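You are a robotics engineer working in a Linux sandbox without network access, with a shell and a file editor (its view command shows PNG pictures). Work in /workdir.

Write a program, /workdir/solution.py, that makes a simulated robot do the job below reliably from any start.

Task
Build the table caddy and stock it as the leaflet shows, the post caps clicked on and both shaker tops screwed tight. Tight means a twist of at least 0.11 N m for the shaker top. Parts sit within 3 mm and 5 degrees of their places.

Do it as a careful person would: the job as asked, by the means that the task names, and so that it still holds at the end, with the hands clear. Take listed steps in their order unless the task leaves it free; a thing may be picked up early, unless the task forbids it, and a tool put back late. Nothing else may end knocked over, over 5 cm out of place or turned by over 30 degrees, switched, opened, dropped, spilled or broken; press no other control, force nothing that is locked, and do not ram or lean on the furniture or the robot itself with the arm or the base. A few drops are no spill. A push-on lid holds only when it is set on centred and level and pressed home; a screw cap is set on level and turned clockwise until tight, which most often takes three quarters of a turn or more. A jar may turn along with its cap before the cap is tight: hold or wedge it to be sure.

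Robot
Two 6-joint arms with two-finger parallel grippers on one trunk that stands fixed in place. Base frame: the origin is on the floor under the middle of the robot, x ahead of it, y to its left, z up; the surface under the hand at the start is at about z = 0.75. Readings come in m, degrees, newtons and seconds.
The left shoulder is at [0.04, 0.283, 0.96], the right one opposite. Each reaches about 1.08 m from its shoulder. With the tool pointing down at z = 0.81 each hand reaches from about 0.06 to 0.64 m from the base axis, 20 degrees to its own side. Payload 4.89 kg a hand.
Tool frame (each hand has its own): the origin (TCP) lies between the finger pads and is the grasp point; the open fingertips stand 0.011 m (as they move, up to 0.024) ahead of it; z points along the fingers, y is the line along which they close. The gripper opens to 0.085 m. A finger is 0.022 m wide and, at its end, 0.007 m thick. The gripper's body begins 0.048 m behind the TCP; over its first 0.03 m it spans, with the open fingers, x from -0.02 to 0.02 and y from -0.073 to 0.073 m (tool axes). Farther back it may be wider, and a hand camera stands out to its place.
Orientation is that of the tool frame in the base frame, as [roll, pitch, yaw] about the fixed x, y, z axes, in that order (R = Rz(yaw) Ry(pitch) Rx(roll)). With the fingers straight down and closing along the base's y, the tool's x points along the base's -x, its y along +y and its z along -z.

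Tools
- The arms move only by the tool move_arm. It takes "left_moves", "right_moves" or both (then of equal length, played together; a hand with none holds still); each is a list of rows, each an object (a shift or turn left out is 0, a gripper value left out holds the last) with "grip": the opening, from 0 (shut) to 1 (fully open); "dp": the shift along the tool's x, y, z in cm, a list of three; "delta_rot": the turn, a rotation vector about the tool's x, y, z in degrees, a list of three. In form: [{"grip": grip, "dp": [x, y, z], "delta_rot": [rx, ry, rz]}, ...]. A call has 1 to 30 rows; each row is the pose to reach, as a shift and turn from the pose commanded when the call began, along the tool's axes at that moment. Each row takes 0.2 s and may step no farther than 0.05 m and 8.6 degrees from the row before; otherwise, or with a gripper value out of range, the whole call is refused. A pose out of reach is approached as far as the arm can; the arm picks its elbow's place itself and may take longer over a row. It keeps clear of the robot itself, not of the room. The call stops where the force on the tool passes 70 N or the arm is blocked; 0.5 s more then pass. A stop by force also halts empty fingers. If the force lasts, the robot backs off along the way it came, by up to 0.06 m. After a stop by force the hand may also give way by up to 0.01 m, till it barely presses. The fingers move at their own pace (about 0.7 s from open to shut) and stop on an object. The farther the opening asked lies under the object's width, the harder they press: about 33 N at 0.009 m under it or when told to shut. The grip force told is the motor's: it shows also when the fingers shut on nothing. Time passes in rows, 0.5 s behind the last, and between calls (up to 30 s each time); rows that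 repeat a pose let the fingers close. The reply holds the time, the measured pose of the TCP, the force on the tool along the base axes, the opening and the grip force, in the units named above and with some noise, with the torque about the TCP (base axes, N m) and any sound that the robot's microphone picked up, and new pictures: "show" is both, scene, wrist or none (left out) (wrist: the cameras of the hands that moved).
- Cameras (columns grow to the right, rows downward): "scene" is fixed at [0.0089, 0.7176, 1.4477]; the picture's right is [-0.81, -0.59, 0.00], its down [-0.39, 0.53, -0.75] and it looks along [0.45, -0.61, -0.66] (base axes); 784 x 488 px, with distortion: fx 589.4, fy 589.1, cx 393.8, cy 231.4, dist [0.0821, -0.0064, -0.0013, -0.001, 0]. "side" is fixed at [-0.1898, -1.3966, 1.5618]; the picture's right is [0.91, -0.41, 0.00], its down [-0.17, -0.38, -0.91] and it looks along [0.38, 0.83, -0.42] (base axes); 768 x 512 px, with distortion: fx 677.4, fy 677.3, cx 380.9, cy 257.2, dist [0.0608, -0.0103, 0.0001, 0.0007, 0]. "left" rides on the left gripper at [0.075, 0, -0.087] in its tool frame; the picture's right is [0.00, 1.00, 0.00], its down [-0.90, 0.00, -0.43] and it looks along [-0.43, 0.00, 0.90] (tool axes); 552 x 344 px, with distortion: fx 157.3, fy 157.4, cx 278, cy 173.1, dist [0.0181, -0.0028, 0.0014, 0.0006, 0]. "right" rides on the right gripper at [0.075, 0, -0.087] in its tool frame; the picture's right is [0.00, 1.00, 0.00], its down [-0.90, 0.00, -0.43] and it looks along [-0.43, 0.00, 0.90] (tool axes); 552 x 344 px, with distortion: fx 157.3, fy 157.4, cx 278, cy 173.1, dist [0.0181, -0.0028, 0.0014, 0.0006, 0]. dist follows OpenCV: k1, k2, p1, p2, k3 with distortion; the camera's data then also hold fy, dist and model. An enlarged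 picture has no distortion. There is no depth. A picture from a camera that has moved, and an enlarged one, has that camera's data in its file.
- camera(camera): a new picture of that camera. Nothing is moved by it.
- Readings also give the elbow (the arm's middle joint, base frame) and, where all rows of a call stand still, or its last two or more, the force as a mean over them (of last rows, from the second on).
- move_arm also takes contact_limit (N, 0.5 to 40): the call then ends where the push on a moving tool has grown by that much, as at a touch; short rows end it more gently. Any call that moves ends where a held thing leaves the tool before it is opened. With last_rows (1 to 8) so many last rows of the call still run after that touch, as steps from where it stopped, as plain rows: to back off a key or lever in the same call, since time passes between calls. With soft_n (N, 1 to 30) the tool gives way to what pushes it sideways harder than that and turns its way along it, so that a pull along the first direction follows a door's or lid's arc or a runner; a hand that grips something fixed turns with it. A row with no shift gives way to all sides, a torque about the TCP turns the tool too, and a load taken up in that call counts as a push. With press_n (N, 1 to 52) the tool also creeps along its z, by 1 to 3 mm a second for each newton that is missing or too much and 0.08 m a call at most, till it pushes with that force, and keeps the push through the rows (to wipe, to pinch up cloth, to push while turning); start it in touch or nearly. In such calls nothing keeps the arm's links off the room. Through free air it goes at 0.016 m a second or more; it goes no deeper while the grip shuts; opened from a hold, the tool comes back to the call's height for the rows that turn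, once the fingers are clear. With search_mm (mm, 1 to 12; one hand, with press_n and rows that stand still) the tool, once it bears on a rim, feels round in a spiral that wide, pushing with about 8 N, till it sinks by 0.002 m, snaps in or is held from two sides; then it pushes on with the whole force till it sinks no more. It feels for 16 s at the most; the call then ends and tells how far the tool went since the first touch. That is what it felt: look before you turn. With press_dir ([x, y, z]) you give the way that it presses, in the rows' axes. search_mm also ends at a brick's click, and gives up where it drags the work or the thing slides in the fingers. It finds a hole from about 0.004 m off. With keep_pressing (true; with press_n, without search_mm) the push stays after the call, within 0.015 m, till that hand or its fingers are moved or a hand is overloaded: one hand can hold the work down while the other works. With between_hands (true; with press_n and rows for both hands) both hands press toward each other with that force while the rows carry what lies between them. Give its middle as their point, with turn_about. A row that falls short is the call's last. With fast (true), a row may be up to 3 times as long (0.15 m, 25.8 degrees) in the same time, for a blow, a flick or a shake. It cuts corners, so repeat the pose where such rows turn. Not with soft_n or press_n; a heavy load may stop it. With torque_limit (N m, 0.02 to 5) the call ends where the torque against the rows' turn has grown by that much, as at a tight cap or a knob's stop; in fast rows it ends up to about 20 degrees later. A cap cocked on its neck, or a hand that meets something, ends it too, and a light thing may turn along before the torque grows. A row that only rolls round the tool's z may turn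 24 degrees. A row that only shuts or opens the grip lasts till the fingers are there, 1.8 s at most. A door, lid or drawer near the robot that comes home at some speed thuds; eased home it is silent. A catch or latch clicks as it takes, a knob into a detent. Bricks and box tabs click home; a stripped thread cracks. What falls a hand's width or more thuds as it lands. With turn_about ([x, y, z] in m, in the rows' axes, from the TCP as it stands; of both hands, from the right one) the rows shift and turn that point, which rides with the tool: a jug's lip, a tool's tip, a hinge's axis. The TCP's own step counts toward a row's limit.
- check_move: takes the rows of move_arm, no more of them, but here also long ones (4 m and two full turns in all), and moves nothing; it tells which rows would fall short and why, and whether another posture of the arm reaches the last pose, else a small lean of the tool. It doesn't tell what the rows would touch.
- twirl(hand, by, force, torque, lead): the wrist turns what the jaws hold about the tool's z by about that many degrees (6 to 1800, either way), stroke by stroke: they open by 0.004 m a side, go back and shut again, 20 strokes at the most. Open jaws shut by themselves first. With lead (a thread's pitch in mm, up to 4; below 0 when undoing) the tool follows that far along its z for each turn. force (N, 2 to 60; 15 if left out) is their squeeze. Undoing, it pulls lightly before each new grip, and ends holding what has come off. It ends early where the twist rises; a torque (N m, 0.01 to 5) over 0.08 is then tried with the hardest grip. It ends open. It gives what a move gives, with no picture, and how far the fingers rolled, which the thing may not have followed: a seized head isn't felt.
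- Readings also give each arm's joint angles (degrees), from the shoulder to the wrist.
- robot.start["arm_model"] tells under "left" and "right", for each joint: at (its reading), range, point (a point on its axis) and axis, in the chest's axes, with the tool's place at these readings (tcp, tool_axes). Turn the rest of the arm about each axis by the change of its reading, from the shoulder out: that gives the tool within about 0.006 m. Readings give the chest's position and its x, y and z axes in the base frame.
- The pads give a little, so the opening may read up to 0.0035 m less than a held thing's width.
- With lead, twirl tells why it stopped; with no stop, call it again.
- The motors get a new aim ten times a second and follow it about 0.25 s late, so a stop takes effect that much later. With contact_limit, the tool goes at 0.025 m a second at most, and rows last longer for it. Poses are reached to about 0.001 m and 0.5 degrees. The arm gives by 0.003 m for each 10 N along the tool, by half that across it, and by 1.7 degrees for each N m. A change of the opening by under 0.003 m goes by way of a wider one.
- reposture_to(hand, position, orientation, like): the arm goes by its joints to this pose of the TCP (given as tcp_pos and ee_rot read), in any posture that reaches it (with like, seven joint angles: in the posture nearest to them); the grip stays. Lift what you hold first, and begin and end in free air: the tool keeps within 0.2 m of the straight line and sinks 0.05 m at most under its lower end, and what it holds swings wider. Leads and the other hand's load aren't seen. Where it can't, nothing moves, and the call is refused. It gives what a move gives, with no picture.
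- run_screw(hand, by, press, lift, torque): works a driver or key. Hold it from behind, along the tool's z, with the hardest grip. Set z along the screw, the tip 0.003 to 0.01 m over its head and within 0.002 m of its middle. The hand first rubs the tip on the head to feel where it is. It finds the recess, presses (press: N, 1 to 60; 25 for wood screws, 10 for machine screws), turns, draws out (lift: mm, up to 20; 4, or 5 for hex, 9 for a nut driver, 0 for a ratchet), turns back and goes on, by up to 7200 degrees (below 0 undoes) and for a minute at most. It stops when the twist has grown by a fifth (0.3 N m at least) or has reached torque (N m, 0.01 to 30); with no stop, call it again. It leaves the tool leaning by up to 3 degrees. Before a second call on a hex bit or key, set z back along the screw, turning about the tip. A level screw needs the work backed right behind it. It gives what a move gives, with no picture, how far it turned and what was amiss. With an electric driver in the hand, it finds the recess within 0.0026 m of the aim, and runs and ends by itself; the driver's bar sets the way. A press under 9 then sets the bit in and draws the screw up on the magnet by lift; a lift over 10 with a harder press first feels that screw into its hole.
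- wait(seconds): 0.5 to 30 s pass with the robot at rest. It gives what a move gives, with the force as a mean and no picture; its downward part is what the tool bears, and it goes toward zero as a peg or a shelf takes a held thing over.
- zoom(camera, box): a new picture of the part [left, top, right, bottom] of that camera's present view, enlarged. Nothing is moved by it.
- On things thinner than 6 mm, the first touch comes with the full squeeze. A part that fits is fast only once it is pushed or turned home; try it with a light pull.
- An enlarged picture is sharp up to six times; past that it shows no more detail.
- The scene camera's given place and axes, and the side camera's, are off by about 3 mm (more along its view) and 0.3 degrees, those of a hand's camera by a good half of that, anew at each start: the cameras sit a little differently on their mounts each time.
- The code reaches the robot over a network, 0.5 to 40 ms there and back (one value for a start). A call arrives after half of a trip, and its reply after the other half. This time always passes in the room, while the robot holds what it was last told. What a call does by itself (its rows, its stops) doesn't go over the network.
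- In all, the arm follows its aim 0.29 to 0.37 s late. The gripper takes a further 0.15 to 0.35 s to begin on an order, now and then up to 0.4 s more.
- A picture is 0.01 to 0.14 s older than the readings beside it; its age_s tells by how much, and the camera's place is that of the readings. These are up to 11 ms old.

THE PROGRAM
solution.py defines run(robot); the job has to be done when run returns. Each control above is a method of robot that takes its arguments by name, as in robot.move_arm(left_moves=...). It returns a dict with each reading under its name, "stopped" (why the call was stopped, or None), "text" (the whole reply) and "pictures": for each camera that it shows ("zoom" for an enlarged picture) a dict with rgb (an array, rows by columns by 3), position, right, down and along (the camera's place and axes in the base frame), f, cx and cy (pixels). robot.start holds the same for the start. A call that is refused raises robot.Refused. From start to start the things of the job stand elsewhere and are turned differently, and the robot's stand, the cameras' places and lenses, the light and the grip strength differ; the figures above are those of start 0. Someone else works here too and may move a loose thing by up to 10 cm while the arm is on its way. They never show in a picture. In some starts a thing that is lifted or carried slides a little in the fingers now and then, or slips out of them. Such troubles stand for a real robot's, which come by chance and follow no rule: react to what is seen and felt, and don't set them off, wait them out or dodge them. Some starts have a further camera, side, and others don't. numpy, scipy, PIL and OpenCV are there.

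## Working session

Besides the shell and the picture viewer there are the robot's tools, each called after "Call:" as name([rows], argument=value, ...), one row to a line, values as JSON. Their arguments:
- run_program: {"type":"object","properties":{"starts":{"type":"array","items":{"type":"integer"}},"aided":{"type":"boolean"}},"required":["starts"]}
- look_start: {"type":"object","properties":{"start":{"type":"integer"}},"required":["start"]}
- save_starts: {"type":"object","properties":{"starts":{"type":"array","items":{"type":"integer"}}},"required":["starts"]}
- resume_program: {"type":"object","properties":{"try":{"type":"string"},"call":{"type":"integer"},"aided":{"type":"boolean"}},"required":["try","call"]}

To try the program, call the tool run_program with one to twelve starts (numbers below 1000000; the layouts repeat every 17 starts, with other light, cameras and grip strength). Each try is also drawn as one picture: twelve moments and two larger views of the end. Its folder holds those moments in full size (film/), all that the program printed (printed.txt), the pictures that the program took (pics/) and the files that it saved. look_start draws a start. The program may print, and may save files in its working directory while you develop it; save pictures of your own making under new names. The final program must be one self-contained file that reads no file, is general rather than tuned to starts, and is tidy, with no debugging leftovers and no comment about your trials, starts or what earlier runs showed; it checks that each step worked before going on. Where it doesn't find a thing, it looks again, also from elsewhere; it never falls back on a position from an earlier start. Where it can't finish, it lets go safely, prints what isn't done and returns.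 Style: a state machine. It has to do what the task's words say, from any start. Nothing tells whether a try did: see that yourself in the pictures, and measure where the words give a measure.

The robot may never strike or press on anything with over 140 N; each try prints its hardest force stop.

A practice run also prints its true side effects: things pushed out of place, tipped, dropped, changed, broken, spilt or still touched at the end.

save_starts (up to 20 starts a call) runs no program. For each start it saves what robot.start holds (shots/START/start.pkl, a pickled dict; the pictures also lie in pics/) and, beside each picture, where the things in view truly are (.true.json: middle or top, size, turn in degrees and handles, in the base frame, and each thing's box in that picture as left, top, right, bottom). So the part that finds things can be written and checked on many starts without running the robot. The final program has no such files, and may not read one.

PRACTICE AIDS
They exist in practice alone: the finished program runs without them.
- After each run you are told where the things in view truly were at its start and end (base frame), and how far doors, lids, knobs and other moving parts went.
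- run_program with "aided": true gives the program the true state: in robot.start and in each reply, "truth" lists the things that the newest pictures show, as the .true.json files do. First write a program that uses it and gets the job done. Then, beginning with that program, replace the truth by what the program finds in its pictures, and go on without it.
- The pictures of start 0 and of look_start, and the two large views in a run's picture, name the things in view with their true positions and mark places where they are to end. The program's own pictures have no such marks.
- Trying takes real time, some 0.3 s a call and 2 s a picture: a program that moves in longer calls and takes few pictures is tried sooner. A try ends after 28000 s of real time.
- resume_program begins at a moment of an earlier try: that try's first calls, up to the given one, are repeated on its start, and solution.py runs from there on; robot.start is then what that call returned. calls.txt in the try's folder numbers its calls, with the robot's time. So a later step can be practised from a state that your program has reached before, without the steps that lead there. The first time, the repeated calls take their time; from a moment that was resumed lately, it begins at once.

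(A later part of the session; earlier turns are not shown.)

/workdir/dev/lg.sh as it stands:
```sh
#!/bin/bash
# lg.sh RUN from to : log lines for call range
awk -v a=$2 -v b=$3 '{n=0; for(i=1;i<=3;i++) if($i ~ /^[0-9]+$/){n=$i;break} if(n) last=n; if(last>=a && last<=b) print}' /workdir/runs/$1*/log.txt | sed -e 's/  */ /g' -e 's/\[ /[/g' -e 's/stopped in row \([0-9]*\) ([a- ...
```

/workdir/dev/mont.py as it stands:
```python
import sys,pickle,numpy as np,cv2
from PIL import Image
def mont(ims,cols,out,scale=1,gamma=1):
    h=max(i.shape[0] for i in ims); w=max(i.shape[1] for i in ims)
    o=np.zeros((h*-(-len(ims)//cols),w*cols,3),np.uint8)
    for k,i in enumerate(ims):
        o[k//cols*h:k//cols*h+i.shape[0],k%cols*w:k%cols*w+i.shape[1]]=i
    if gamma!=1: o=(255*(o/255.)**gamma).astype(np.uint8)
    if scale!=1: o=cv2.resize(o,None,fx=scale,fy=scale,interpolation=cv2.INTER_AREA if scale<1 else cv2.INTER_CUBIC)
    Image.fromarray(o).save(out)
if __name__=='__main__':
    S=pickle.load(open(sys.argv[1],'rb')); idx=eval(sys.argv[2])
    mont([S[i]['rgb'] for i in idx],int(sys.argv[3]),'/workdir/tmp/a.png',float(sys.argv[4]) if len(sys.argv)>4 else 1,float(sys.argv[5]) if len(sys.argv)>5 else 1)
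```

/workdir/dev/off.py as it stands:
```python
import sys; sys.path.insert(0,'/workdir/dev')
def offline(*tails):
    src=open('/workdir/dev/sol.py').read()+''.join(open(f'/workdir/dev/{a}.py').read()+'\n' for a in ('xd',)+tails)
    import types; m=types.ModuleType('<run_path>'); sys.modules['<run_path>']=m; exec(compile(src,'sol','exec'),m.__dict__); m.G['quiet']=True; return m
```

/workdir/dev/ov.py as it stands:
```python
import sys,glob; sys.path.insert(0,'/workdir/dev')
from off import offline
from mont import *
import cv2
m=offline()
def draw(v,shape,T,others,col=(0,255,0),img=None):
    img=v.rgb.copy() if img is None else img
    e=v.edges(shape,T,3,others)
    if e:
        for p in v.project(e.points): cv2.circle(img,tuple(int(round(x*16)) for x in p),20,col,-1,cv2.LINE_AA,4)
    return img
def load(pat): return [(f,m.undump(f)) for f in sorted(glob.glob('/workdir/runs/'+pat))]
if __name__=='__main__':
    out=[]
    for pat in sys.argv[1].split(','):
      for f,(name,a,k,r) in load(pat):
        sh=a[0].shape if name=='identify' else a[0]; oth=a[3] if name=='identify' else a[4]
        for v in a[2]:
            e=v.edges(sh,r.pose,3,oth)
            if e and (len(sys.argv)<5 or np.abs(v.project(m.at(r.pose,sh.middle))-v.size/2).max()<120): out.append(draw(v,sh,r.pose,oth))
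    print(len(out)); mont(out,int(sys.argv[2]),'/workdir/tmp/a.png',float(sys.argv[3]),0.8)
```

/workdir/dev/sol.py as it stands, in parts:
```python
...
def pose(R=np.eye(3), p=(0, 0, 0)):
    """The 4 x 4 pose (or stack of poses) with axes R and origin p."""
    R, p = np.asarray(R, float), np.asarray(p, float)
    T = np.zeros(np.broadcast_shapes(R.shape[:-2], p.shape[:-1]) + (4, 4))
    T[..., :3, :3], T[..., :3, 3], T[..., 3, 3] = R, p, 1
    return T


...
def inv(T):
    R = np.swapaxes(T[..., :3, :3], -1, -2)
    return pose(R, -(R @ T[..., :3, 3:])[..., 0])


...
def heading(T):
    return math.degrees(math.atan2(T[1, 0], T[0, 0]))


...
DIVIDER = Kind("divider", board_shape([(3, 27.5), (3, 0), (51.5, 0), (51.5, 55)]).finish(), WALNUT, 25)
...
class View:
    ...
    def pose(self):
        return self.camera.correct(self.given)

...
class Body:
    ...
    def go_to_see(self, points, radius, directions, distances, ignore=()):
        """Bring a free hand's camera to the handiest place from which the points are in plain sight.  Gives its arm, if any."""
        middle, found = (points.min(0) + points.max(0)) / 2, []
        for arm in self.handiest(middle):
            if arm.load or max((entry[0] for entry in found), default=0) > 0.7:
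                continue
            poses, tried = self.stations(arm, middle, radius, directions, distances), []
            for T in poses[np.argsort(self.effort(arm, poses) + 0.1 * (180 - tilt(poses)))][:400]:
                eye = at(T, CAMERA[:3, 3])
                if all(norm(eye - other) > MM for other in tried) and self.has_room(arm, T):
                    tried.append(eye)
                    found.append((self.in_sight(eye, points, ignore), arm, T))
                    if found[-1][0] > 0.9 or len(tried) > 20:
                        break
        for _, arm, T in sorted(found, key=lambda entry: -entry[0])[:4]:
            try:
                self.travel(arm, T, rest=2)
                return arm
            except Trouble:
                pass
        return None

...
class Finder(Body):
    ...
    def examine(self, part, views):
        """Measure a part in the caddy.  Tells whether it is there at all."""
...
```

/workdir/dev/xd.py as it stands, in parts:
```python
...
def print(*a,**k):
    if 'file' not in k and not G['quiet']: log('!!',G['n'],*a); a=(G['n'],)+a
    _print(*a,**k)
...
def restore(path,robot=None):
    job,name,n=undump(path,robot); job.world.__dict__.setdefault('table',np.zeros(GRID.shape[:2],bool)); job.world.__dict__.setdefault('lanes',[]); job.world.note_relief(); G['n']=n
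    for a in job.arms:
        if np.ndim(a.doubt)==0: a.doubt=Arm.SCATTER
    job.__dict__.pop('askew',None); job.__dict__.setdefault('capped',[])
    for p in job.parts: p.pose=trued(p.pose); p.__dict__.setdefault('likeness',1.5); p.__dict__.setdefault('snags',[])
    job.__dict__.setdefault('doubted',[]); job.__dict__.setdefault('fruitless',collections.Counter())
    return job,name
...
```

```bash
cd /workdir; cat > tmp/t19.py <<'E'
import sys,glob,os; sys.path.insert(0,'dev')
import ov; m=ov.m
globals().update({k:v for k,v in m.__dict__.items() if not k.startswith('__') and k!='print'})
for run in sys.argv[1:]:
    cks=sorted(glob.glob(f'runs/{run}/ck/*'))
    out=[]
    for i,ck in enumerate(cks):
        if '_inspect_' not in ck: continue
        job,_=restore(cks[i+1])
        passed=restore(ck)[0].passed
        if passed<5: continue
        c0,c1=(int(os.path.basename(c)[:4]) for c in (ck,cks[i+1]))
        recs=ov.load(f'{run}/rec/{c1:04d}_match_caddy*')
        if not recs: continue
        views=recs[-1][1][1][2]
        s=f'step {passed}:'
        for part in job.parts:
            if part.seat is not None and part.kind in (DIVIDER,):
                ok=job.examine(part,views); e=inv(job.base.pose@part.seat)@part.pose
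                s+=' %5.1f%s'%(heading(e),'' if ok else '?')
        out.append(s)
    print(run,' | '.join(out),flush=True)
E
timeout 570 python3 tmp/t19.py $(cd runs; ls -d 053_start1[45]*)
```

```text
 > 690 examine DIVIDER sup 0.87 n 147 d=(0.3 -0.7 -0.4) r=(0.0 -0.0 0.3) (612.7 26.2 767.5) yaw 0.2 tilt 0.0 
 > 690 examine DIVIDER sup 0.76 n 131 d=(-0.0 -0.7 -0.2) r=(0.1 -0.0 -0.0) (612.4 143.2 767.8) yaw -0.0 tilt 0.1 
 > 801 examine DIVIDER sup 0.74 n 113 d=(0.7 0.1 -1.0) r=(-0.1 0.0 -3.5) (613.5 26.7 767.0) yaw -3.6 tilt 0.1 
 > 801 examine DIVIDER sup 0.68 n 132 d=(0.7 0.3 0.0) r=(-0.0 0.0 1.5) (613.6 144.0 768.1) yaw 1.5 tilt 0.0 
 > 829 examine DIVIDER sup 0.72 n 113 d=(0.5 -0.1 -1.3) r=(-0.1 0.0 -3.5) (613.4 26.8 766.8) yaw -3.6 tilt 0.1 
 > 829 examine DIVIDER sup 0.70 n 122 d=(0.5 0.3 -0.2) r=(-0.0 0.0 1.5) (613.6 144.2 767.8) yaw 1.5 tilt 0.0 
 > 864 examine DIVIDER sup 0.80 n 76 d=(1.1 0.8 -0.4) r=(-0.0 -0.0 -3.6) (614.0 27.9 767.6) yaw -3.6 tilt 0.0 
 > 864 examine DIVIDER sup 0.69 n 178 d=(0.7 0.8 -0.4) r=(0.0 0.0 -1.0) (613.6 144.9 767.5) yaw -1.0 tilt 0.0 
 > 878 examine DIVIDER sup 0.78 n 125 d=(0.5 0.6 -0.3) r=(-0.0 0.0 -3.5) (613.6 27.6 767.6) yaw -3.5 tilt 0.0 
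 > 878 examine DIVIDER sup 0.69 n 182 d=(0.5 0.8 -0.6) r=(-0.0 0.0 -1.5) (613.5 144.9 767.3) yaw -1.5 tilt 0.0 
 > 912 examine DIVIDER sup 0.66 n 167 d=(0.9 0.7 -0.2) r=(-0.1 0.0 -3.5) (613.3 27.8 767.8) yaw -3.5 tilt 0.1 
 > 912 examine DIVIDER sup 0.69 n 61 d=(0.9 0.8 -0.1) r=(0.0 0.0 -1.1) (613.4 144.9 767.9) yaw -1.1 tilt 0.0 
 > 929 examine DIVIDER sup 0.54 n 46 d=(1.2 -0.2 0.4) r=(-0.0 0.0 -0.9) (613.7 26.7 768.4) yaw -1.1 tilt 0.0 
 > 929 examine DIVIDER sup 0.73 n 136 d=(0.6 1.0 0.1) r=(-0.0 -0.0 -0.9) (613.5 144.8 768.1) yaw -1.1 tilt 0.0 
053_start140 step 5:   0.3  -0.0 | step 6:  -3.5   1.5 | step 6:  -3.5   1.5 | step 7:  -3.6  -1.0 | step 7:  -3.5  -1.5 | step 8:  -3.5  -1.1 | step 8:  -0.9  -0.9
 > 592 examine DIVIDER sup 0.77 n 250 d=(-0.6 -0.5 0.3) r=(-0.1 0.0 -0.1) (477.7 102.2 768.0) yaw -75.1 tilt 0.2 
 > 592 examine DIVIDER sup 0.76 n 86 d=(-0.1 0.1 -0.3) r=(0.0 -0.0 -0.0) (591.4 132.4 767.3) yaw -75.0 tilt 0.0 
 > 695 examine DIVIDER sup 0.69 n 246 d=(1.0 -0.3 0.2) r=(-0.1 0.0 -5.1) (478.3 100.5 767.9) yaw -80.0 tilt 0.2 
 > 695 examine DIVIDER sup 0.81 n 89 d=(0.7 -0.3 -0.2) r=(0.0 0.0 3.4) (591.2 131.3 767.5) yaw -71.5 tilt 0.0 
 > 721 examine DIVIDER sup 0.74 n 156 d=(0.9 -0.6 0.5) r=(-0.0 -0.0 -5.3) (477.9 100.8 768.2) yaw -80.1 tilt 0.0 
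 > 721 examine DIVIDER sup 0.81 n 158 d=(0.6 -0.4 -0.1) r=(0.1 0.0 2.9) (590.9 131.7 767.5) yaw -71.9 tilt 0.1 
 > 754 examine DIVIDER sup 0.71 n 82 d=(0.7 -0.4 -0.3) r=(0.0 -0.0 2.2) (477.5 100.2 767.5) yaw -72.6 tilt 0.0 
 > 754 examine DIVIDER sup 0.75 n 233 d=(0.7 -0.2 -0.1) r=(0.0 -0.0 3.3) (590.6 130.9 767.6) yaw -71.5 tilt 0.0 
 > 770 examine DIVIDER sup 0.77 n 239 d=(0.3 -0.4 0.4) r=(0.0 -0.0 2.5) (477.7 101.1 768.2) yaw -72.4 tilt 0.0 
 > 770 examine DIVIDER sup 0.73 n 124 d=(0.9 -0.1 0.2) r=(-0.0 -0.0 3.4) (591.0 131.1 768.0) yaw -71.5 tilt 0.0 
 > 801 examine DIVIDER sup 0.77 n 46 d=(0.7 -0.3 -0.0) r=(0.0 -0.0 0.9) (477.5 100.5 767.8) yaw -74.0 tilt 0.0 
 > 801 examine DIVIDER sup 0.71 n 212 d=(0.7 -0.2 -0.2) r=(-0.0 0.0 3.4) (590.5 131.1 767.6) yaw -71.5 tilt 0.0 
 > 818 examine DIVIDER sup 0.86 n 44 d=(0.8 -0.3 -0.2) r=(0.0 -0.0 1.1) (477.6 100.5 767.7) yaw -73.9 tilt 0.0 
 > 818 examine DIVIDER sup 0.71 n 168 d=(0.4 -0.1 -0.6) r=(0.0 0.0 3.6) (590.7 131.2 767.2) yaw -71.3 tilt 0.0 
053_start141 step 5:  -0.1  -0.0 | step 6:  -5.1   3.4 | step 6:  -5.3   2.9 | step 7:   2.2   3.3 | step 7:   2.5   3.4 | step 8:   0.9   3.4 | step 8:   1.1   3.6
 > 634 examine DIVIDER sup 0.78 n 204 d=(-0.4 0.2 -0.6) r=(-0.1 -0.0 -0.1) (467.6 84.2 767.1) yaw -85.6 tilt 0.1 
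 > 634 examine DIVIDER sup 0.76 n 79 d=(-0.2 -0.1 -0.4) r=(0.0 -0.0 0.4) (584.1 93.2 767.4) yaw -85.1 tilt 0.0 
 > 776 examine DIVIDER sup 0.78 n 119 d=(1.0 0.4 0.2) r=(-0.1 -0.0 -2.3) (467.8 82.0 768.1) yaw -87.8 tilt 0.1 
 > 776 examine DIVIDER sup 0.74 n 189 d=(0.8 0.2 -0.0) r=(0.2 0.0 2.0) (584.3 91.4 767.8) yaw -83.5 tilt 0.2 
 > 813 examine DIVIDER sup 0.75 n 111 d=(0.0 -0.1 0.3) r=(0.0 -0.0 1.9) (467.3 82.7 768.3) yaw -83.5 tilt 0.0 
 > 813 examine DIVIDER sup 0.85 n 205 d=(0.9 0.3 -0.1) r=(0.2 0.0 1.9) (584.4 91.2 767.9) yaw -83.5 tilt 0.2 
 > 825 examine DIVIDER sup 0.73 n 215 d=(0.3 -0.5 -0.2) r=(-0.1 -0.0 2.2) (467.2 82.7 767.8) yaw -83.4 tilt 0.1 
 > 825 examine DIVIDER sup 0.79 n 122 d=(0.5 0.5 -0.7) r=(0.0 0.0 2.1) (584.9 91.6 767.3) yaw -83.4 tilt 0.0 
 > 839 examine DIVIDER sup 0.73 n 223 d=(0.6 -0.4 0.3) r=(-0.1 0.0 2.1) (467.6 82.7 768.4) yaw -83.4 tilt 0.1 
 > 839 examine DIVIDER sup 0.74 n 133 d=(0.9 0.2 -0.0) r=(-0.0 -0.0 2.0) (584.8 91.7 768.1) yaw -83.5 tilt 0.0 
 > 873 examine DIVIDER sup 0.78 n 153 d=(0.7 -0.3 -1.1) r=(-0.0 0.0 2.1) (467.5 82.7 767.1) yaw -83.4 tilt 0.0 
 > 873 examine DIVIDER sup 0.60 n 37 d=(0.7 0.1 -0.3) r=(-0.0 -0.0 2.5) (584.5 91.8 767.9) yaw -83.0 tilt 0.0 
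 > 896 examine DIVIDER sup 0.87 n 37 d=(0.9 -0.1 -0.3) r=(0.0 0.0 2.1) (467.4 82.7 767.9) yaw -83.5 tilt 0.0 
 > 896 examine DIVIDER sup 0.61 n 150 d=(0.6 0.2 -0.9) r=(0.0 0.0 2.3) (584.4 91.9 767.3) yaw -83.3 tilt 0.0 
053_start143 step 5:  -0.1   0.4 | step 6:  -2.3   2.0 | step 7:   1.9   1.9 | step 7:   2.2   2.1 | step 7:   2.1   2.0 | step 8:   2.1   2.5 | step 8:   2.1   2.3
 > 649 examine DIVIDER sup 0.85 n 174 d=(-0.1 -0.0 0.1) r=(-0.1 0.0 -0.2) (514.2 126.2 768.2) yaw -0.2 tilt 0.1 
 > 649 examine DIVIDER sup 0.78 n 170 d=(0.6 -0.3 0.2) r=(0.0 0.0 0.2) (515.1 242.9 768.3) yaw 0.1 tilt 0.0 
 > 813 examine DIVIDER sup 0.79 n 110 d=(0.8 -0.3 0.0) r=(-0.0 -0.0 -4.4) (472.1 134.3 767.9) yaw -13.5 tilt 0.0 
 > 813 examine DIVIDER sup 0.80 n 140 d=(1.0 -0.6 -0.2) r=(0.0 -0.0 5.1) (490.7 249.4 767.7) yaw -4.0 tilt 0.0 
 > 838 examine DIVIDER sup 0.83 n 128 d=(0.9 -0.4 -0.1) r=(-0.0 0.0 -5.1) (472.1 134.2 767.8) yaw -14.2 tilt 0.0 
 > 838 examine DIVIDER sup 0.79 n 170 d=(0.8 -0.8 -0.3) r=(0.0 -0.0 5.1) (490.5 249.4 767.7) yaw -4.0 tilt 0.0 
 > 872 examine DIVIDER sup 0.80 n 84 d=(0.6 -1.4 -0.8) r=(-0.0 -0.0 3.1) (471.6 132.9 767.2) yaw -6.0 tilt 0.0 
 > 872 examine DIVIDER sup 0.76 n 177 d=(0.8 -0.6 -0.7) r=(-0.0 0.0 5.1) (490.5 249.2 767.2) yaw -4.0 tilt 0.0 
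 > 887 examine DIVIDER sup 0.90 n 119 d=(0.5 -1.2 -0.7) r=(-0.0 0.0 2.6) (471.6 133.3 767.4) yaw -6.4 tilt 0.0 
 > 887 examine DIVIDER sup 0.79 n 162 d=(0.9 -0.7 -0.8) r=(-0.0 0.0 5.0) (490.5 249.3 767.2) yaw -4.1 tilt 0.0 
 > 920 examine DIVIDER sup 0.92 n 39 d=(0.9 -1.1 -0.2) r=(0.0 0.0 1.7) (471.6 133.3 767.8) yaw -7.4 tilt 0.0 
 > 920 examine DIVIDER sup 0.75 n 147 d=(1.1 -0.4 -0.1) r=(0.0 -0.0 5.3) (490.5 249.5 767.9) yaw -3.9 tilt 0.0 
 > 937 examine DIVIDER sup 0.89 n 134 d=(0.8 -1.0 -0.2) r=(-0.0 -0.0 1.4) (471.9 133.5 767.9) yaw -7.6 tilt 0.0 
 > 937 examine DIVIDER sup 0.72 n 122 d=(1.0 -0.8 -0.3) r=(0.0 -0.0 5.1) (490.5 249.2 767.7) yaw -4.0 tilt 0.0 
053_start144 step 5:  -0.2   0.2 | step 6:  -4.4   5.1 | step 6:  -5.1   5.1 | step 7:   3.1   5.1 | step 7:   2.6   5.0 | step 8:   1.7   5.3 | step 8:   1.4   5.1
 > 657 examine DIVIDER sup 0.74 n 144 d=(0.0 -0.3 -0.4) r=(-0.0 -0.0 0.1) (444.8 67.9 767.5) yaw 0.7 tilt 0.0 
 > 657 examine DIVIDER sup 0.87 n 92 d=(0.7 -0.7 -0.5) r=(0.0 -0.0 0.2) (444.0 184.5 767.4) yaw 0.9 tilt 0.0 
 > 825 examine DIVIDER sup 0.84 n 113 d=(0.9 -0.4 -0.4) r=(0.0 0.0 -2.1) (412.9 74.2 767.5) yaw -8.2 tilt 0.0 
 > 825 examine DIVIDER sup 0.80 n 98 d=(1.0 0.2 -0.7) r=(0.0 -0.0 0.2) (425.7 191.2 767.3) yaw -6.0 tilt 0.0 
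 > 842 examine DIVIDER sup 0.75 n 103 d=(0.9 -0.4 -0.3) r=(-0.0 0.0 -2.1) (413.0 74.2 767.5) yaw -8.3 tilt 0.0 
 > 842 examine DIVIDER sup 0.71 n 173 d=(0.8 0.1 -0.7) r=(0.0 -0.0 -0.0) (425.5 191.1 767.2) yaw -6.2 tilt 0.1 
 > 890 examine DIVIDER sup 0.73 n 165 d=(0.4 -0.9 -0.2) r=(-0.0 0.0 1.5) (412.0 73.5 767.7) yaw -4.7 tilt 0.0 
 > 890 examine DIVIDER sup 0.81 n 108 d=(0.5 -0.5 -0.3) r=(0.0 0.0 0.4) (424.7 190.2 767.6) yaw -5.7 tilt 0.0 
 > 905 examine DIVIDER sup 0.76 n 174 d=(0.4 -0.7 -0.3) r=(0.0 0.0 1.0) (412.4 73.7 767.6) yaw -5.0 tilt 0.0 
 > 905 examine DIVIDER sup 0.66 n 119 d=(0.7 -0.5 -0.4) r=(0.0 0.0 -0.2) (424.9 190.2 767.5) yaw -6.2 tilt 0.0 
 > 919 examine DIVIDER sup 0.78 n 164 d=(-0.0 -0.7 -0.4) r=(0.0 -0.0 1.1) (412.2 73.6 767.3) yaw -5.0 tilt 0.0 
 > 919 examine DIVIDER sup 0.59 n 99 d=(0.6 -0.1 -0.3) r=(0.0 -0.0 -1.2) (425.3 190.4 767.5) yaw -7.2 tilt 0.0 
 > 963 examine DIVIDER sup 0.77 n 188 d=(1.2 -0.8 0.7) r=(0.0 -0.0 1.1) (412.9 73.8 768.4) yaw -5.0 tilt 0.0 
 > 963 examine DIVIDER sup 0.59 n 51 d=(0.8 -0.7 -0.3) r=(0.0 0.0 0.5) (425.1 190.3 767.4) yaw -5.6 tilt 0.0 
 > 980 examine DIVIDER sup 0.74 n 167 d=(0.2 -0.8 -0.3) r=(0.0 0.0 1.0) (412.3 73.5 767.4) yaw -5.0 tilt 0.0 
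 > 980 examine DIVIDER sup 0.52 n 48 d=(0.8 0.1 -0.2) r=(0.0 -0.0 -1.0) (425.3 190.7 767.6) yaw -7.1 tilt 0.0 
 > 996 examine DIVIDER sup 0.73 n 170 d=(0.5 -0.9 0.1) r=(-0.0 0.0 1.1) (412.5 73.5 767.8) yaw -4.9 tilt 0.0 
 > 996 examine DIVIDER sup 0.44 n 46 d=(0.8 -0.0 -0.1) r=(0.0 -0.0 -0.7) (425.3 190.7 767.6) yaw -6.7 tilt 0.0 
053_start145 step 5:   0.1   0.2 | step 6:  -2.1   0.2 | step 6:  -2.1  -0.0 | step 7:   1.5   0.4 | step 7:   1.0  -0.2 | step 7:   1.1  -1.2 | step 8:   1.1   0.5 | step 8:   1.0  -1.0 | step 8:   1.1  -0.7
 > 590 examine DIVIDER sup 0.88 n 137 d=(0.4 -0.2 -0.4) r=(-0.0 -0.0 0.4) (482.8 -62.1 767.2) yaw -31.8 tilt 0.0 
 > 590 examine DIVIDER sup 0.77 n 201 d=(0.4 -0.3 -1.0) r=(0.0 0.0 0.3) (545.3 36.8 766.6) yaw -32.0 tilt 0.0 
 > 701 examine DIVIDER sup 0.81 n 130 d=(1.2 0.1 0.4) r=(-0.1 0.0 -1.2) (483.7 -62.3 768.1) yaw -33.6 tilt 0.1 
 > 701 examine DIVIDER sup 0.80 n 131 d=(-1.6 -0.2 0.4) r=(-0.1 -0.0 1.5) (543.9 37.8 768.0) yaw -30.9 tilt 0.1 
 > 720 examine DIVIDER sup 0.78 n 151 d=(0.9 -0.1 -0.1) r=(-0.0 -0.0 -1.2) (483.7 -62.0 767.5) yaw -33.6 tilt 0.0 
 > 720 examine DIVIDER sup 0.76 n 180 d=(0.5 -0.3 -0.1) r=(-0.1 0.0 1.4) (545.9 36.9 767.5) yaw -31.0 tilt 0.1 
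 > 752 examine DIVIDER sup 0.86 n 89 d=(1.5 0.1 -0.1) r=(-0.0 -0.0 -1.2) (484.0 -62.2 767.6) yaw -33.6 tilt 0.0 
 > 752 examine DIVIDER sup 0.73 n 216 d=(0.8 0.4 0.0) r=(0.1 -0.0 -2.2) (546.2 37.2 767.7) yaw -34.6 tilt 0.1 
 > 767 examine DIVIDER sup 0.88 n 186 d=(0.8 -0.0 -0.7) r=(0.0 0.0 -1.1) (483.3 -61.4 767.1) yaw -33.5 tilt 0.0 
 > 767 examine DIVIDER sup 0.82 n 102 d=(0.6 0.8 -0.8) r=(0.0 0.0 -2.5) (546.2 38.3 767.0) yaw -34.9 tilt 0.0 
 > 781 examine DIVIDER sup 0.89 n 181 d=(0.7 -0.0 -1.1) r=(0.0 0.0 -1.1) (483.3 -61.4 766.7) yaw -33.5 tilt 0.0 
 > 781 examine DIVIDER sup 0.77 n 120 d=(0.4 0.9 -1.2) r=(0.0 0.0 -2.4) (546.2 38.4 766.6) yaw -34.8 tilt 0.0 
 > 812 examine DIVIDER sup 0.72 n 52 d=(1.0 0.2 0.1) r=(-0.0 0.0 -0.9) (483.7 -62.1 768.0) yaw -33.3 tilt 0.0 
 > 812 examine DIVIDER sup 0.58 n 177 d=(0.7 0.4 0.3) r=(0.1 0.0 -1.0) (546.1 37.0 768.1) yaw -33.4 tilt 0.1 
 > 829 examine DIVIDER sup 0.72 n 41 d=(1.0 -0.4 -0.2) r=(-0.0 -0.0 0.0) (483.0 -62.1 767.7) yaw -32.4 tilt 0.0 
 > 829 examine DIVIDER sup 0.75 n 132 d=(0.5 0.5 -0.4) r=(0.0 0.0 -1.2) (545.9 37.6 767.4) yaw -33.7 tilt 0.0 
053_start146 step 5:   0.4   0.3 | step 6:  -1.2   1.5 | step 6:  -1.2   1.4 | step 7:  -1.2  -2.2 | step 7:  -1.1  -2.5 | step 7:  -1.1  -2.4 | step 8:  -0.9  -1.0 | step 8:   0.0  -1.2
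 > 643 examine DIVIDER sup 0.72 n 206 d=(-0.9 -0.0 -0.2) r=(-0.1 -0.0 0.1) (620.7 56.7 767.8) yaw -10.1 tilt 0.1 
 > 643 examine DIVIDER sup 0.69 n 162 d=(-0.5 0.4 -0.6) r=(0.0 -0.1 0.3) (641.8 172.3 767.3) yaw -9.8 tilt 0.1 
 > 748 examine DIVIDER sup 0.81 n 148 d=(0.6 0.1 -0.6) r=(-0.0 0.0 -1.0) (622.9 56.7 767.4) yaw -11.2 tilt 0.0 
 > 748 examine DIVIDER sup 0.84 n 114 d=(0.6 0.4 -0.7) r=(0.0 -0.0 2.5) (643.7 172.1 767.2) yaw -7.7 tilt 0.0 
 > 797 examine DIVIDER sup 0.69 n 209 d=(0.4 -0.6 -0.2) r=(-0.1 0.0 1.7) (622.5 56.1 767.8) yaw -8.4 tilt 0.1 
 > 797 examine DIVIDER sup 0.82 n 126 d=(0.6 0.4 -0.6) r=(0.0 0.0 2.5) (643.5 172.2 767.4) yaw -7.7 tilt 0.0 
 > 812 examine DIVIDER sup 0.86 n 82 d=(0.5 -1.3 -0.4) r=(-0.0 -0.0 0.4) (622.9 54.9 767.7) yaw -9.7 tilt 0.0 
 > 812 examine DIVIDER sup 0.83 n 176 d=(1.1 -1.0 -0.6) r=(0.0 -0.0 2.3) (644.0 170.2 767.6) yaw -7.8 tilt 0.0 
 > 826 examine DIVIDER sup 0.91 n 108 d=(0.4 -1.2 -0.4) r=(0.0 -0.0 0.3) (622.8 55.0 767.8) yaw -9.8 tilt 0.0 
 > 826 examine DIVIDER sup 0.80 n 179 d=(1.0 -1.0 -0.5) r=(0.1 -0.0 2.3) (644.1 170.2 767.7) yaw -7.8 tilt 0.1 
 > 859 examine DIVIDER sup 0.65 n 93 d=(1.3 -1.1 0.1) r=(0.0 -0.0 0.6) (623.9 55.1 768.4) yaw -9.6 tilt 0.0 
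 > 859 examine DIVIDER sup 0.74 n 128 d=(0.9 -1.2 -0.4) r=(0.0 -0.0 2.4) (644.2 170.2 767.8) yaw -7.7 tilt 0.0 
 > 876 examine DIVIDER sup 0.92 n 102 d=(0.5 -1.3 -0.7) r=(-0.0 -0.0 0.3) (622.8 55.0 767.6) yaw -9.8 tilt 0.0 
 > 876 examine DIVIDER sup 0.73 n 123 d=(0.7 -0.9 -0.4) r=(0.0 0.0 2.4) (643.7 170.5 767.8) yaw -7.8 tilt 0.0 
053_start149 step 5:   0.1   0.3 | step 6:  -1.0   2.5 | step 7:   1.7   2.5 | step 7:   0.4   2.3 | step 7:   0.3   2.3 | step 8:   0.6   2.4 | step 8:   0.3   2.4
 > 587 examine DIVIDER sup 0.74 n 198 d=(-0.6 -0.0 -0.3) r=(-0.1 -0.0 -0.0) (618.7 74.0 767.8) yaw -7.4 tilt 0.1 
 > 587 examine DIVIDER sup 0.76 n 126 d=(0.3 -0.8 -0.4) r=(-0.0 -0.0 0.4) (634.7 189.1 767.6) yaw -7.0 tilt 0.1 
 > 716 examine DIVIDER sup 0.71 n 196 d=(0.9 0.4 -0.0) r=(-0.2 -0.0 -2.9) (620.9 74.5 768.1) yaw -10.4 tilt 0.2 
 > 716 examine DIVIDER sup 0.74 n 145 d=(0.6 0.2 -0.5) r=(0.0 -0.0 1.8) (635.9 190.3 767.6) yaw -5.7 tilt 0.0 
 > 765 examine DIVIDER sup 0.70 n 206 d=(0.8 -0.1 -0.4) r=(-0.1 0.0 0.9) (620.6 73.9 767.7) yaw -6.6 tilt 0.1 
 > 765 examine DIVIDER sup 0.81 n 83 d=(1.0 -0.1 -0.3) r=(0.0 -0.0 1.6) (636.1 190.0 767.7) yaw -5.8 tilt 0.0 
 > 780 examine DIVIDER sup 0.87 n 104 d=(0.8 -0.1 0.0) r=(0.0 -0.0 1.2) (620.7 73.8 768.2) yaw -6.3 tilt 0.0 
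 > 780 examine DIVIDER sup 0.76 n 204 d=(0.6 -0.1 -0.3) r=(-0.0 0.0 1.7) (635.8 189.9 767.8) yaw -5.7 tilt 0.0 
 > 812 examine DIVIDER sup 0.85 n 43 d=(0.6 -0.2 -0.5) r=(0.0 -0.0 1.0) (620.6 73.7 767.7) yaw -6.5 tilt 0.0 
 > 812 examine DIVIDER sup 0.68 n 147 d=(0.6 0.1 -0.5) r=(0.0 0.0 1.9) (635.9 190.0 767.6) yaw -5.6 tilt 0.0 
 > 829 examine DIVIDER sup 0.87 n 100 d=(0.7 -0.2 -0.5) r=(-0.0 0.0 1.0) (620.8 73.9 767.6) yaw -6.5 tilt 0.0 
 > 829 examine DIVIDER sup 0.72 n 154 d=(0.5 0.1 -0.4) r=(-0.0 -0.0 1.5) (635.8 190.2 767.6) yaw -5.9 tilt 0.0 
053_start150 step 5:  -0.0   0.4 | step 6:  -2.9   1.8 | step 7:   0.9   1.6 | step 7:   1.2   1.7 | step 8:   1.0   1.9 | step 8:   1.0   1.5
 > 603 examine DIVIDER sup 0.93 n 104 d=(0.8 -0.8 -0.8) r=(-0.1 -0.0 0.3) (531.4 25.4 767.3) yaw -3.7 tilt 0.2 
 > 603 examine DIVIDER sup 0.81 n 146 d=(-1.0 -0.2 -0.3) r=(0.0 -0.0 0.3) (537.7 142.9 767.8) yaw -3.6 tilt 0.0 
 > 710 examine DIVIDER sup 0.92 n 111 d=(0.7 -0.0 -0.3) r=(-0.0 0.0 -2.1) (531.5 26.2 767.8) yaw -6.2 tilt 0.0 
 > 710 examine DIVIDER sup 0.81 n 137 d=(0.7 0.3 -0.3) r=(0.0 -0.0 2.4) (539.9 143.2 767.8) yaw -1.7 tilt 0.0 
 > 738 examine DIVIDER sup 0.93 n 109 d=(0.8 -0.2 -0.4) r=(-0.0 -0.0 -2.1) (531.7 26.1 767.7) yaw -6.2 tilt 0.0 
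 > 738 examine DIVIDER sup 0.78 n 141 d=(0.6 0.4 -0.1) r=(0.0 -0.0 2.4) (539.9 143.3 768.0) yaw -1.8 tilt 0.0 
 > 771 examine DIVIDER sup 0.92 n 71 d=(0.8 0.3 -0.2) r=(-0.0 0.0 1.9) (531.6 26.6 768.0) yaw -2.2 tilt 0.0 
 > 771 examine DIVIDER sup 0.73 n 139 d=(0.8 0.4 -0.2) r=(0.0 -0.0 2.5) (540.0 143.4 767.9) yaw -1.6 tilt 0.0 
 > 786 examine DIVIDER sup 0.85 n 101 d=(0.7 0.4 -0.1) r=(0.0 0.0 2.0) (531.4 26.6 768.0) yaw -2.1 tilt 0.0 
 > 786 examine DIVIDER sup 0.65 n 146 d=(0.7 0.6 0.1) r=(-0.0 -0.0 2.6) (539.8 143.6 768.3) yaw -1.6 tilt 0.0 
 > 821 examine DIVIDER sup 0.88 n 117 d=(0.6 -0.2 -0.7) r=(0.0 0.0 1.4) (532.1 26.5 767.5) yaw -2.6 tilt 0.0 
 > 821 examine DIVIDER sup 0.70 n 54 d=(0.2 0.3 -0.3) r=(0.0 0.0 2.5) (539.8 143.7 767.9) yaw -1.5 tilt 0.0 
 > 838 examine DIVIDER sup 0.92 n 98 d=(0.3 -0.1 -0.5) r=(-0.0 0.0 1.4) (531.5 26.5 767.7) yaw -2.6 tilt 0.0 
 > 838 examine DIVIDER sup 0.80 n 56 d=(0.4 0.2 -0.5) r=(-0.0 0.0 2.3) (539.7 143.5 767.7) yaw -1.7 tilt 0.0 
053_start151 step 5:   0.3   0.3 | step 6:  -2.1   2.4 | step 6:  -2.1   2.4 | step 7:   1.9   2.5 | step 7:   2.0   2.6 | step 8:   1.4   2.5 | step 8:   1.4   2.3
 > 748 examine DIVIDER sup 0.89 n 117 d=(0.5 -0.3 -0.1) r=(-0.1 -0.0 -0.1) (470.5 75.9 768.0) yaw 2.1 tilt 0.1 
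 > 748 examine DIVIDER sup 0.74 n 152 d=(0.9 -0.2 0.1) r=(0.0 -0.0 -0.0) (466.3 193.0 768.2) yaw 2.2 tilt 0.0 
 > 855 examine DIVIDER sup 0.89 n 118 d=(0.6 0.3 -0.5) r=(-0.1 0.0 -2.8) (470.9 77.3 767.6) yaw -0.7 tilt 0.1 
 > 855 examine DIVIDER sup 0.78 n 135 d=(0.4 0.4 -0.2) r=(0.0 0.0 1.9) (466.4 194.3 767.9) yaw 4.1 tilt 0.0 
 > 880 examine DIVIDER sup 0.87 n 112 d=(0.5 0.3 -0.5) r=(-0.1 0.0 -3.1) (470.6 77.3 767.6) yaw -0.9 tilt 0.1 
 > 880 examine DIVIDER sup 0.75 n 146 d=(0.4 0.2 -0.6) r=(-0.0 0.0 1.9) (466.1 194.1 767.6) yaw 4.1 tilt 0.0 
 > 912 examine DIVIDER sup 0.86 n 153 d=(0.9 0.1 -0.3) r=(-0.0 -0.0 2.6) (470.8 77.2 767.7) yaw 4.7 tilt 0.0 
 > 912 examine DIVIDER sup 0.85 n 78 d=(2.3 -0.1 -0.5) r=(0.0 -0.0 2.0) (467.8 194.0 767.5) yaw 4.2 tilt 0.0 
 > 927 examine DIVIDER sup 0.92 n 108 d=(0.2 0.0 -0.4) r=(0.0 0.0 2.4) (470.8 77.1 767.7) yaw 4.6 tilt 0.0 
 > 927 examine DIVIDER sup 0.79 n 170 d=(0.4 -0.2 -0.6) r=(0.0 0.0 1.9) (466.4 193.8 767.5) yaw 4.1 tilt 0.0 
 > 965 examine DIVIDER sup 0.90 n 142 d=(0.7 0.0 -0.5) r=(-0.0 -0.0 2.5) (470.6 77.3 767.7) yaw 4.7 tilt 0.0 
 > 965 examine DIVIDER sup 0.66 n 93 d=(0.8 -0.2 -0.2) r=(0.0 0.0 2.0) (466.2 194.0 768.0) yaw 4.2 tilt 0.0 
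 > 982 examine DIVIDER sup 0.87 n 144 d=(0.5 0.0 -0.5) r=(-0.0 -0.0 2.5) (470.5 77.0 767.6) yaw 4.6 tilt 0.0 
 > 982 examine DIVIDER sup 0.74 n 106 d=(0.6 -0.2 -0.1) r=(0.0 -0.0 1.9) (466.1 193.6 768.1) yaw 4.0 tilt 0.0 
053_start152 step 5:  -0.1  -0.0 | step 6:  -2.8   1.9 | step 6:  -3.1   1.9 | step 7:   2.6   2.0 | step 7:   2.4   1.9 | step 8:   2.5   2.0 | step 8:   2.5   1.9
```

```bash
cd /workdir; grep -H "Trouble" runs/053_start*/log.txt | sed 's/runs.053_start//; s/.log.txt:!!//; s/Trouble: //' | cut -c1-100; n=$(grep -m1 "does not go down" runs/053_start143/log.txt | awk '{print $2}'); dev/lg.sh 053_start143 $((n-18)) $((n+3)) 170
```

```text
136 173 the long board slipped out of the fingers.
136 239 the end board does not enter its slots.
136 516 the fingers did not close on the salt pot.
136 547 the salt pot slipped out of the fingers.
136 736 a salt pot is not to be found.
136 893 a salt pot is not to be found.
136 1051 the salt pot is not where it was.
137 241 the end board does not go down to its place.
137 473 the post cap slipped out of the fingers.
137 552 the left arm found no way.
137 556 the left arm found no way.
137 560 the left arm found no way.
137 564 the left arm found no way.
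140 140 the long board slipped out of the fingers.
140 495 the post cap slipped out of the fingers.
140 512 the post cap slipped out of the fingers.
140 607 the chilli pot slipped out of the fingers.
140 668 the toothpick pot has shifted in the fingers.
143 276 the end board does not go down to its place.
143 300 the end board does not go down to its place.
143 701 the fingers did not close on the shaker top.
144 505 the fingers did not close on the post cap.
144 627 the toothpick pot has shifted in the fingers.
144 733 the shaker top slipped out of the fingers.
144 743 the caddy is not where it was.
145 225 the long board does not enter its slots.
145 608 the pepper pot slipped out of the fingers.
145 746 the shaker top slipped out of the fingers.
145 756 the caddy is not where it was.
145 932 the napkin wad slipped out of the fingers.
146 568 the toothpick pot has shifted in the fingers.
149 408 the divider does not go down to its place.
149 474 the right arm found no way.
152 453 the fingers did not close on the post cap.
 258 374.3 r 11 True [457.1 -156.7 1090.9] err [-1.6 -3.7 3.2] [-0.3 -0.1 0. ] F=[0.5 -0.8 -0.6] M=[0.01 -0.02 0.01] w=85.6 
 > 260 match_caddy BASE sup 0.68 n 1135 d=(0.1 0.9 -0.0) r=(0.0 0.0 0.5) (523.0 87.6 749.7) yaw -175.1 tilt 0.0 
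 > 262 refit_load END sup 0.72 n 137 d=(-0.5 0.2 -0.2) r=(0.1 -0.0 0.0) (635.4 98.6 857.3) yaw -85.8 tilt 0.2 
 263 376.0 l 2 True [636.2 98.7 912.3] err [-0.4 1.4 -0.3] [0.1 -0.2 -0.2] F=[-0.6 0.5 -0.6] M=[0. -0.02 0.02] w=5.0 
 264 378.2 l 8 contact=4 True [636.7 98.4 882.4] err [0.2 -0.1 -0.7] [0.2 0.1 -0.1] F=[0.1 -0.2 -0.4] M=[0.01 0.03 -0.02] w=5.0 
 265 379.0 l 1 True [636.4 98.5 881.3] err [-0.1 0. -0.7] [0.2 0.1 -0.1] F=[0. -0.3 0.1] M=[0.04 0.01 -0.01] w=5.0 
 266 379.8 l 1 True [636.4 98.5 881.3] err [-0.1 0. 0.4] [0.2 0.1 -0.1] F=[-0.1 0.6 -0.8] M=[0. 0.05 0.01] w=5.0 
 267 381.1 l 3 True [637.3 99.1 879.1] err [0.8 0.6 -0.7] [0.2 0.1 -0.2] F=[-0.5 -0.3 0.1] M=[0.02 0. -0.03] w=5.0 
 268 382.3 l 3 True [636.4 98.7 878.9] err [-0.1 0.2 0.2] [-0.3 -0.1 0.3] F=[-0.2 0.2 -0.4] M=[0. 0.06 -0.02] w=5.0 
 269 383.5 l 3 True [635.9 99.5 877.9] err [-0.6 1. 0.3] [0.2 0.1 -0.2] F=[0. -0.1 0. ] M=[-0.01 0.01 -0.03] w=5.0 
 270 384.7 l 3 True [637.2 98. 876. ] err [0.7 -0.5 -0.5] [-0.2 0. -0.1] F=[-0.7 -0.2 0.1] M=[0. 0. 0.02] w=5.0 
 271 385.9 l 3 True [637.1 98.1 875.9] err [0.6 -0.4 0.5] [-0.2 0. -0.1] F=[0.6 -0.5 -1.1] M=[0.01 0.02 0.02] w=5.0 
 272 387.2 l 3 True [636.3 98. 873.8] err [-0.2 -0.5 -0.5] [0.4 -0.2 -0.1] F=[-0.1 -0.1 -0.3] M=[0.04 0.01 0.01] w=5.0 
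 273 388.4 l 3 True [636.2 98.2 872.3] err [-0.3 -0.3 -0.9] [-0. 0. 0.4] F=[0.3 -0.2 0.4] M=[-0.02 -0.01 0.05] w=5.0 
 274 389.6 l 3 True [636.3 98.2 872.2] err [-0.2 -0.3 0.1] [-0. 0. -0.1] F=[-0.2 0.6 -0.4] M=[0. 0. 0.02] w=5.0 
 275 390.4 l 1 True [636.6 97.1 871. ] err [-0. -0.2 -0.1] [-0.1 -0.2 -0.1] F=[0. -0.1 0.2] M=[0.02 0.01 -0.04] w=5.0 
 276 392.5 l 13 contact=6 False [637.3 96.6 849.8] err [0.7 -0.7 29.5] [-0.1 0. -0.2] F=[0.6 -1. -0.2] M=[-0.02 0. 0.02] w=5.0 STOP8 touch
!! 276 Trouble: the end board does not go down to its place.
== 276 recover 392s real 674 cpu 70 end board
 277 393.3 l 1 w0 True [637.4 97.6 849.9] err [0.1 1. 0.1] [-0. 0.1 -0. ] F=[-1.2 -0.8 -0.8] M=[-0.01 0.05 -0.01] w=5.0 
 278 395.4 l 7 True [636.8 96.3 916.2] err [-0.5 -0.3 0.4] [-0. -0. -0.] F=[0.3 -0.4 -0.7] M=[0. 0.01 0.01] w=5.0 
 279 396.2 r 1 w85 True [457.1 -156.8 1090.9] err [-1.4 -3.4 2.9] [-0.3 -0.1 0. ] F=[0. -0.2 0. ] M=[-0.01 0.01 0.01] w=85.6 
```

```bash
cd /workdir; dev/lg.sh 053_start143 280 326 150 | cut -c1-150 | grep -v "^ 2\(8[789]\|9[0-8]\) \|^ 31[0-9] "; echo; dev/lg.sh 053_start137 238 241 150;  grep -h "does not go down" runs/04[6-9]*/log.txt | wc -l; for f in runs/04[6-9]*/log.txt runs/053*/log.txt; do grep -H -B1 "Trouble: the .* does not go down" $f | grep contact | sed 's/  */ /g' | cut -c1-130; done
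```

```text
 280 397.3 r 2 True [457.1 -156.8 1090.9] err [-1.4 -3.4 2.9] [-0.3 -0.1 0. ] F=[0. 0.7 -0.6] M=[0. -0.02 0.01] w=85.6 
== 280 carry 397s real 681 cpu 70 end board
 281 399.5 l 7 True [636.2 97.3 912.2] err [-0.4 -0. -0.6] [0.1 -0.3 0.3] F=[-0.7 -0.7 -0.2] M=[-0.01 0. -0.03] w=5.0 
== 281 fit 400s real 684 cpu 70 end board
 282 400.9 r 3 True [457.1 -156.8 1090.9] err [-1.6 -2.9 3.4] [-0.3 -0.1 0. ] F=[0.5 -1.1 -0.6] M=[-0.01 0.01 -0.02] w=85.6 
 > 284 match_caddy BASE sup 0.68 n 1135 d=(-0.9 0.2 -0.0) r=(-0.0 -0.0 -0.2) (523.9 87.5 749.7) yaw -175.2 tilt 0.0 
 > 286 refit_load END sup 0.68 n 136 d=(0.0 -0.1 0.4) r=(0.0 0.3 -0.0) (636.4 97.5 857.5) yaw -84.8 tilt 0.5 
 299 417.1 l 1 True [637.3 96. 870.2] err [-0.3 -1.2 -0.5] [-0.1 -0.1 -0. ] F=[-0.1 0.1 -0.5] M=[0.02 -0.01 -0.01] w=5.0 
 300 419.6 l 13 contact=6 False [638.5 98.2 840.5] err [0.9 1. 20.6] [-0.1 -0.1 -0. ] F=[0.2 -1. -0.8] M=[-0.02 -0.01 0. ] w=5.0 STOP10 touch
!! 300 Trouble: the end board does not go down to its place.
== 300 recover 420s real 721 cpu 71 end board
 301 420.4 l 1 w0 True [638.4 98.1 840.5] err [-0.1 -0.1 0. ] [0. 0. 0.] F=[-0.4 0. -0.6] M=[0.02 0. 0. ] w=5.0 
 302 422.7 l 8 True [638.6 98.6 913.4] err [0.1 0.4 0.9] [-0. 0.2 0.1] F=[0.2 0.4 -0.5] M=[-0.01 -0.04 -0.01] w=5.0 
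 303 423.5 r 1 w85 True [457.1 -156.8 1090.9] err [-1.6 -2.9 3.4] [-0.3 -0.1 0. ] F=[-0.7 -0.7 -0.6] M=[-0.01 0. -0.05] w=85.6 
 304 424.5 r 2 True [457.1 -156.8 1090.9] err [-1.6 -2.9 3.4] [-0.3 -0.1 0. ] F=[0.3 -0.6 -0.2] M=[0. 0.04 -0.03] w=85.6 
== 304 regrasp 424s real 730 cpu 71 end board
== 304 carry 424s real 730 cpu 71 end board
 305 426.8 l 7 True [637. 96.6 912.3] err [-0.6 -0.6 -0.1] [-0.1 0. 0.1] F=[0.5 0.4 0.6] M=[-0.03 0. 0. ] w=5.0 
== 305 fit 427s real 733 cpu 71 end board
 306 428.1 r 3 True [457.1 -156.8 1090.9] err [-2.4 -2.8 3.3] [-0.3 -0.1 0. ] F=[0.8 -0.1 -0.2] M=[0.01 -0.02 0.03] w=85.6 
 > 308 match_caddy BASE sup 0.67 n 1136 d=(-1.7 -0.2 -0.0) r=(0.0 0.0 0.1) (525.6 87.9 749.6) yaw -175.1 tilt 0.0 
 > 310 refit_load END sup 0.71 n 137 d=(-0.3 0.2 -0.1) r=(-0.1 0.0 -0.0) (637.0 96.7 857.4) yaw -85.2 tilt 0.1 
 320 441.0 l 3 True [639.3 98.7 874.2] err [0.3 0.1 0.2] [0.4 -0. -0.1] F=[-1. 0.1 -0.7] M=[-0.03 0.02 0.01] w=5.0 
 321 442.2 l 3 True [639.1 98.8 872.9] err [0.1 0.2 0. ] [0.4 -0. -0.1] F=[-0.6 0.1 -0.1] M=[0. 0. -0.02] w=5.0 
 322 443.5 l 3 True [639.4 98.4 871.1] err [0.4 -0.2 -0.7] [-0.3 0.2 -0.1] F=[0. 2.2 1.1] M=[0.07 0.02 0. ] w=5.0 
 323 444.3 l 1 True [638.7 97.1 869.8] err [-0.4 -0.3 -1. ] [-0.1 0. -0.1] F=[0.2 1.7 -0.4] M=[0.08 0.04 0.03] w=5.0 
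 324 447.8 l 13 contact=6 False [639. 97. 822.6] err [-0.1 -0.4 2.6] [-0. -0.1 -0.1] F=[0.5 -0.6 1.2] M=[0.04 0. -0.03] w=5.0 STOP13 touch
 325 449.4 l 1 w10 True [639. 97. 822.6] err [0. 0. 0.] [0. 0. 0.] F=[-0.3 -0.5 0.3] M=[0.01 -0.01 0. ] w=9.9 
 326 451.5 l 7 True [640.3 98. 889.4] err [1.3 1. 0.8] [-0.1 -0. -0. ] F=[-0.3 1. 0.8] M=[0.02 0.03 -0.02] w=9.9 
== 326 choose 452s real 773 cpu 72 end board
== 326 inspect 452s real 773 cpu 72 

 238 357.1 l 3 True [278.6 -34.3 873.1] err [0.2 0.2 -0.1] [0. -0.1 0.2] F=[-0.3 -0.5 0.9] M=[-0.01 -0.01 0.02] w=4.6 
 239 358.4 l 3 True [278.1 -35.4 872.1] err [-0.3 -0.9 -0. ] [0. -0.1 0.2] F=[-0.4 -0.4 -0.8] M=[0.02 0. 0. ] w=4.6 
 240 359.3 l 1 True [278.1 -33.1 871. ] err [0. 0.3 -0.1] [0.1 0.2 -0.3] F=[-0.2 -0.5 0.1] M=[-0.04 -0.03 0.01] w=4.6 
 241 361.5 l 13 contact=6 False [277. -33.1 846.6] err [-1.1 0.3 26.3] [0.1 0.1 -0.2] F=[0.3 -0.1 -0.7] M=[0.04 0. 0.02] w=5.2 STOP9 touch
!! 241 Trouble: the end board does not go down to its place.
== 241 recover 362s real 568 cpu 71 end board
2
runs/049_start114/log.txt- 236 337.2 l 13 contact=6 False [416.1 102.9 838.2] err [-1. 0.9 17.9] [-0.1 0.2 0. ] F=[-0.5 -0.5 -0.7]
runs/049_start118/log.txt- 304 441.8 l 13 contact=6 False [463.1 247.4 847.8] err [ 0.3 -1. 25.5] [ 0.1 0.1 -0.1] F=[ 0.4 0.2 -1.2
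runs/053_start137/log.txt- 241 361.5 l 13 contact=6 False [277. -33.1 846.6] err [-1.1 0.3 26.3] [ 0.1 0.1 -0.2] F=[ 0.3 -0.1 -0.7
runs/053_start143/log.txt- 276 392.5 l 13 contact=6 False [637.3 96.6 849.8] err [ 0.7 -0.7 29.5] [-0.1 0. -0.2] F=[ 0.6 -1. -0.2]
runs/053_start143/log.txt- 300 419.6 l 13 contact=6 False [638.5 98.2 840.5] err [ 0.9 1. 20.6] [-0.1 -0.1 -0. ] F=[ 0.2 -1. -0.8]
runs/053_start149/log.txt- 408 587.2 l 7 contact=6 False [666.7 167.3 841.7] err [-0. -0. 19.3] [-0.1 0.2 0.2] F=[-0.8 -0.9 0.4] M
```

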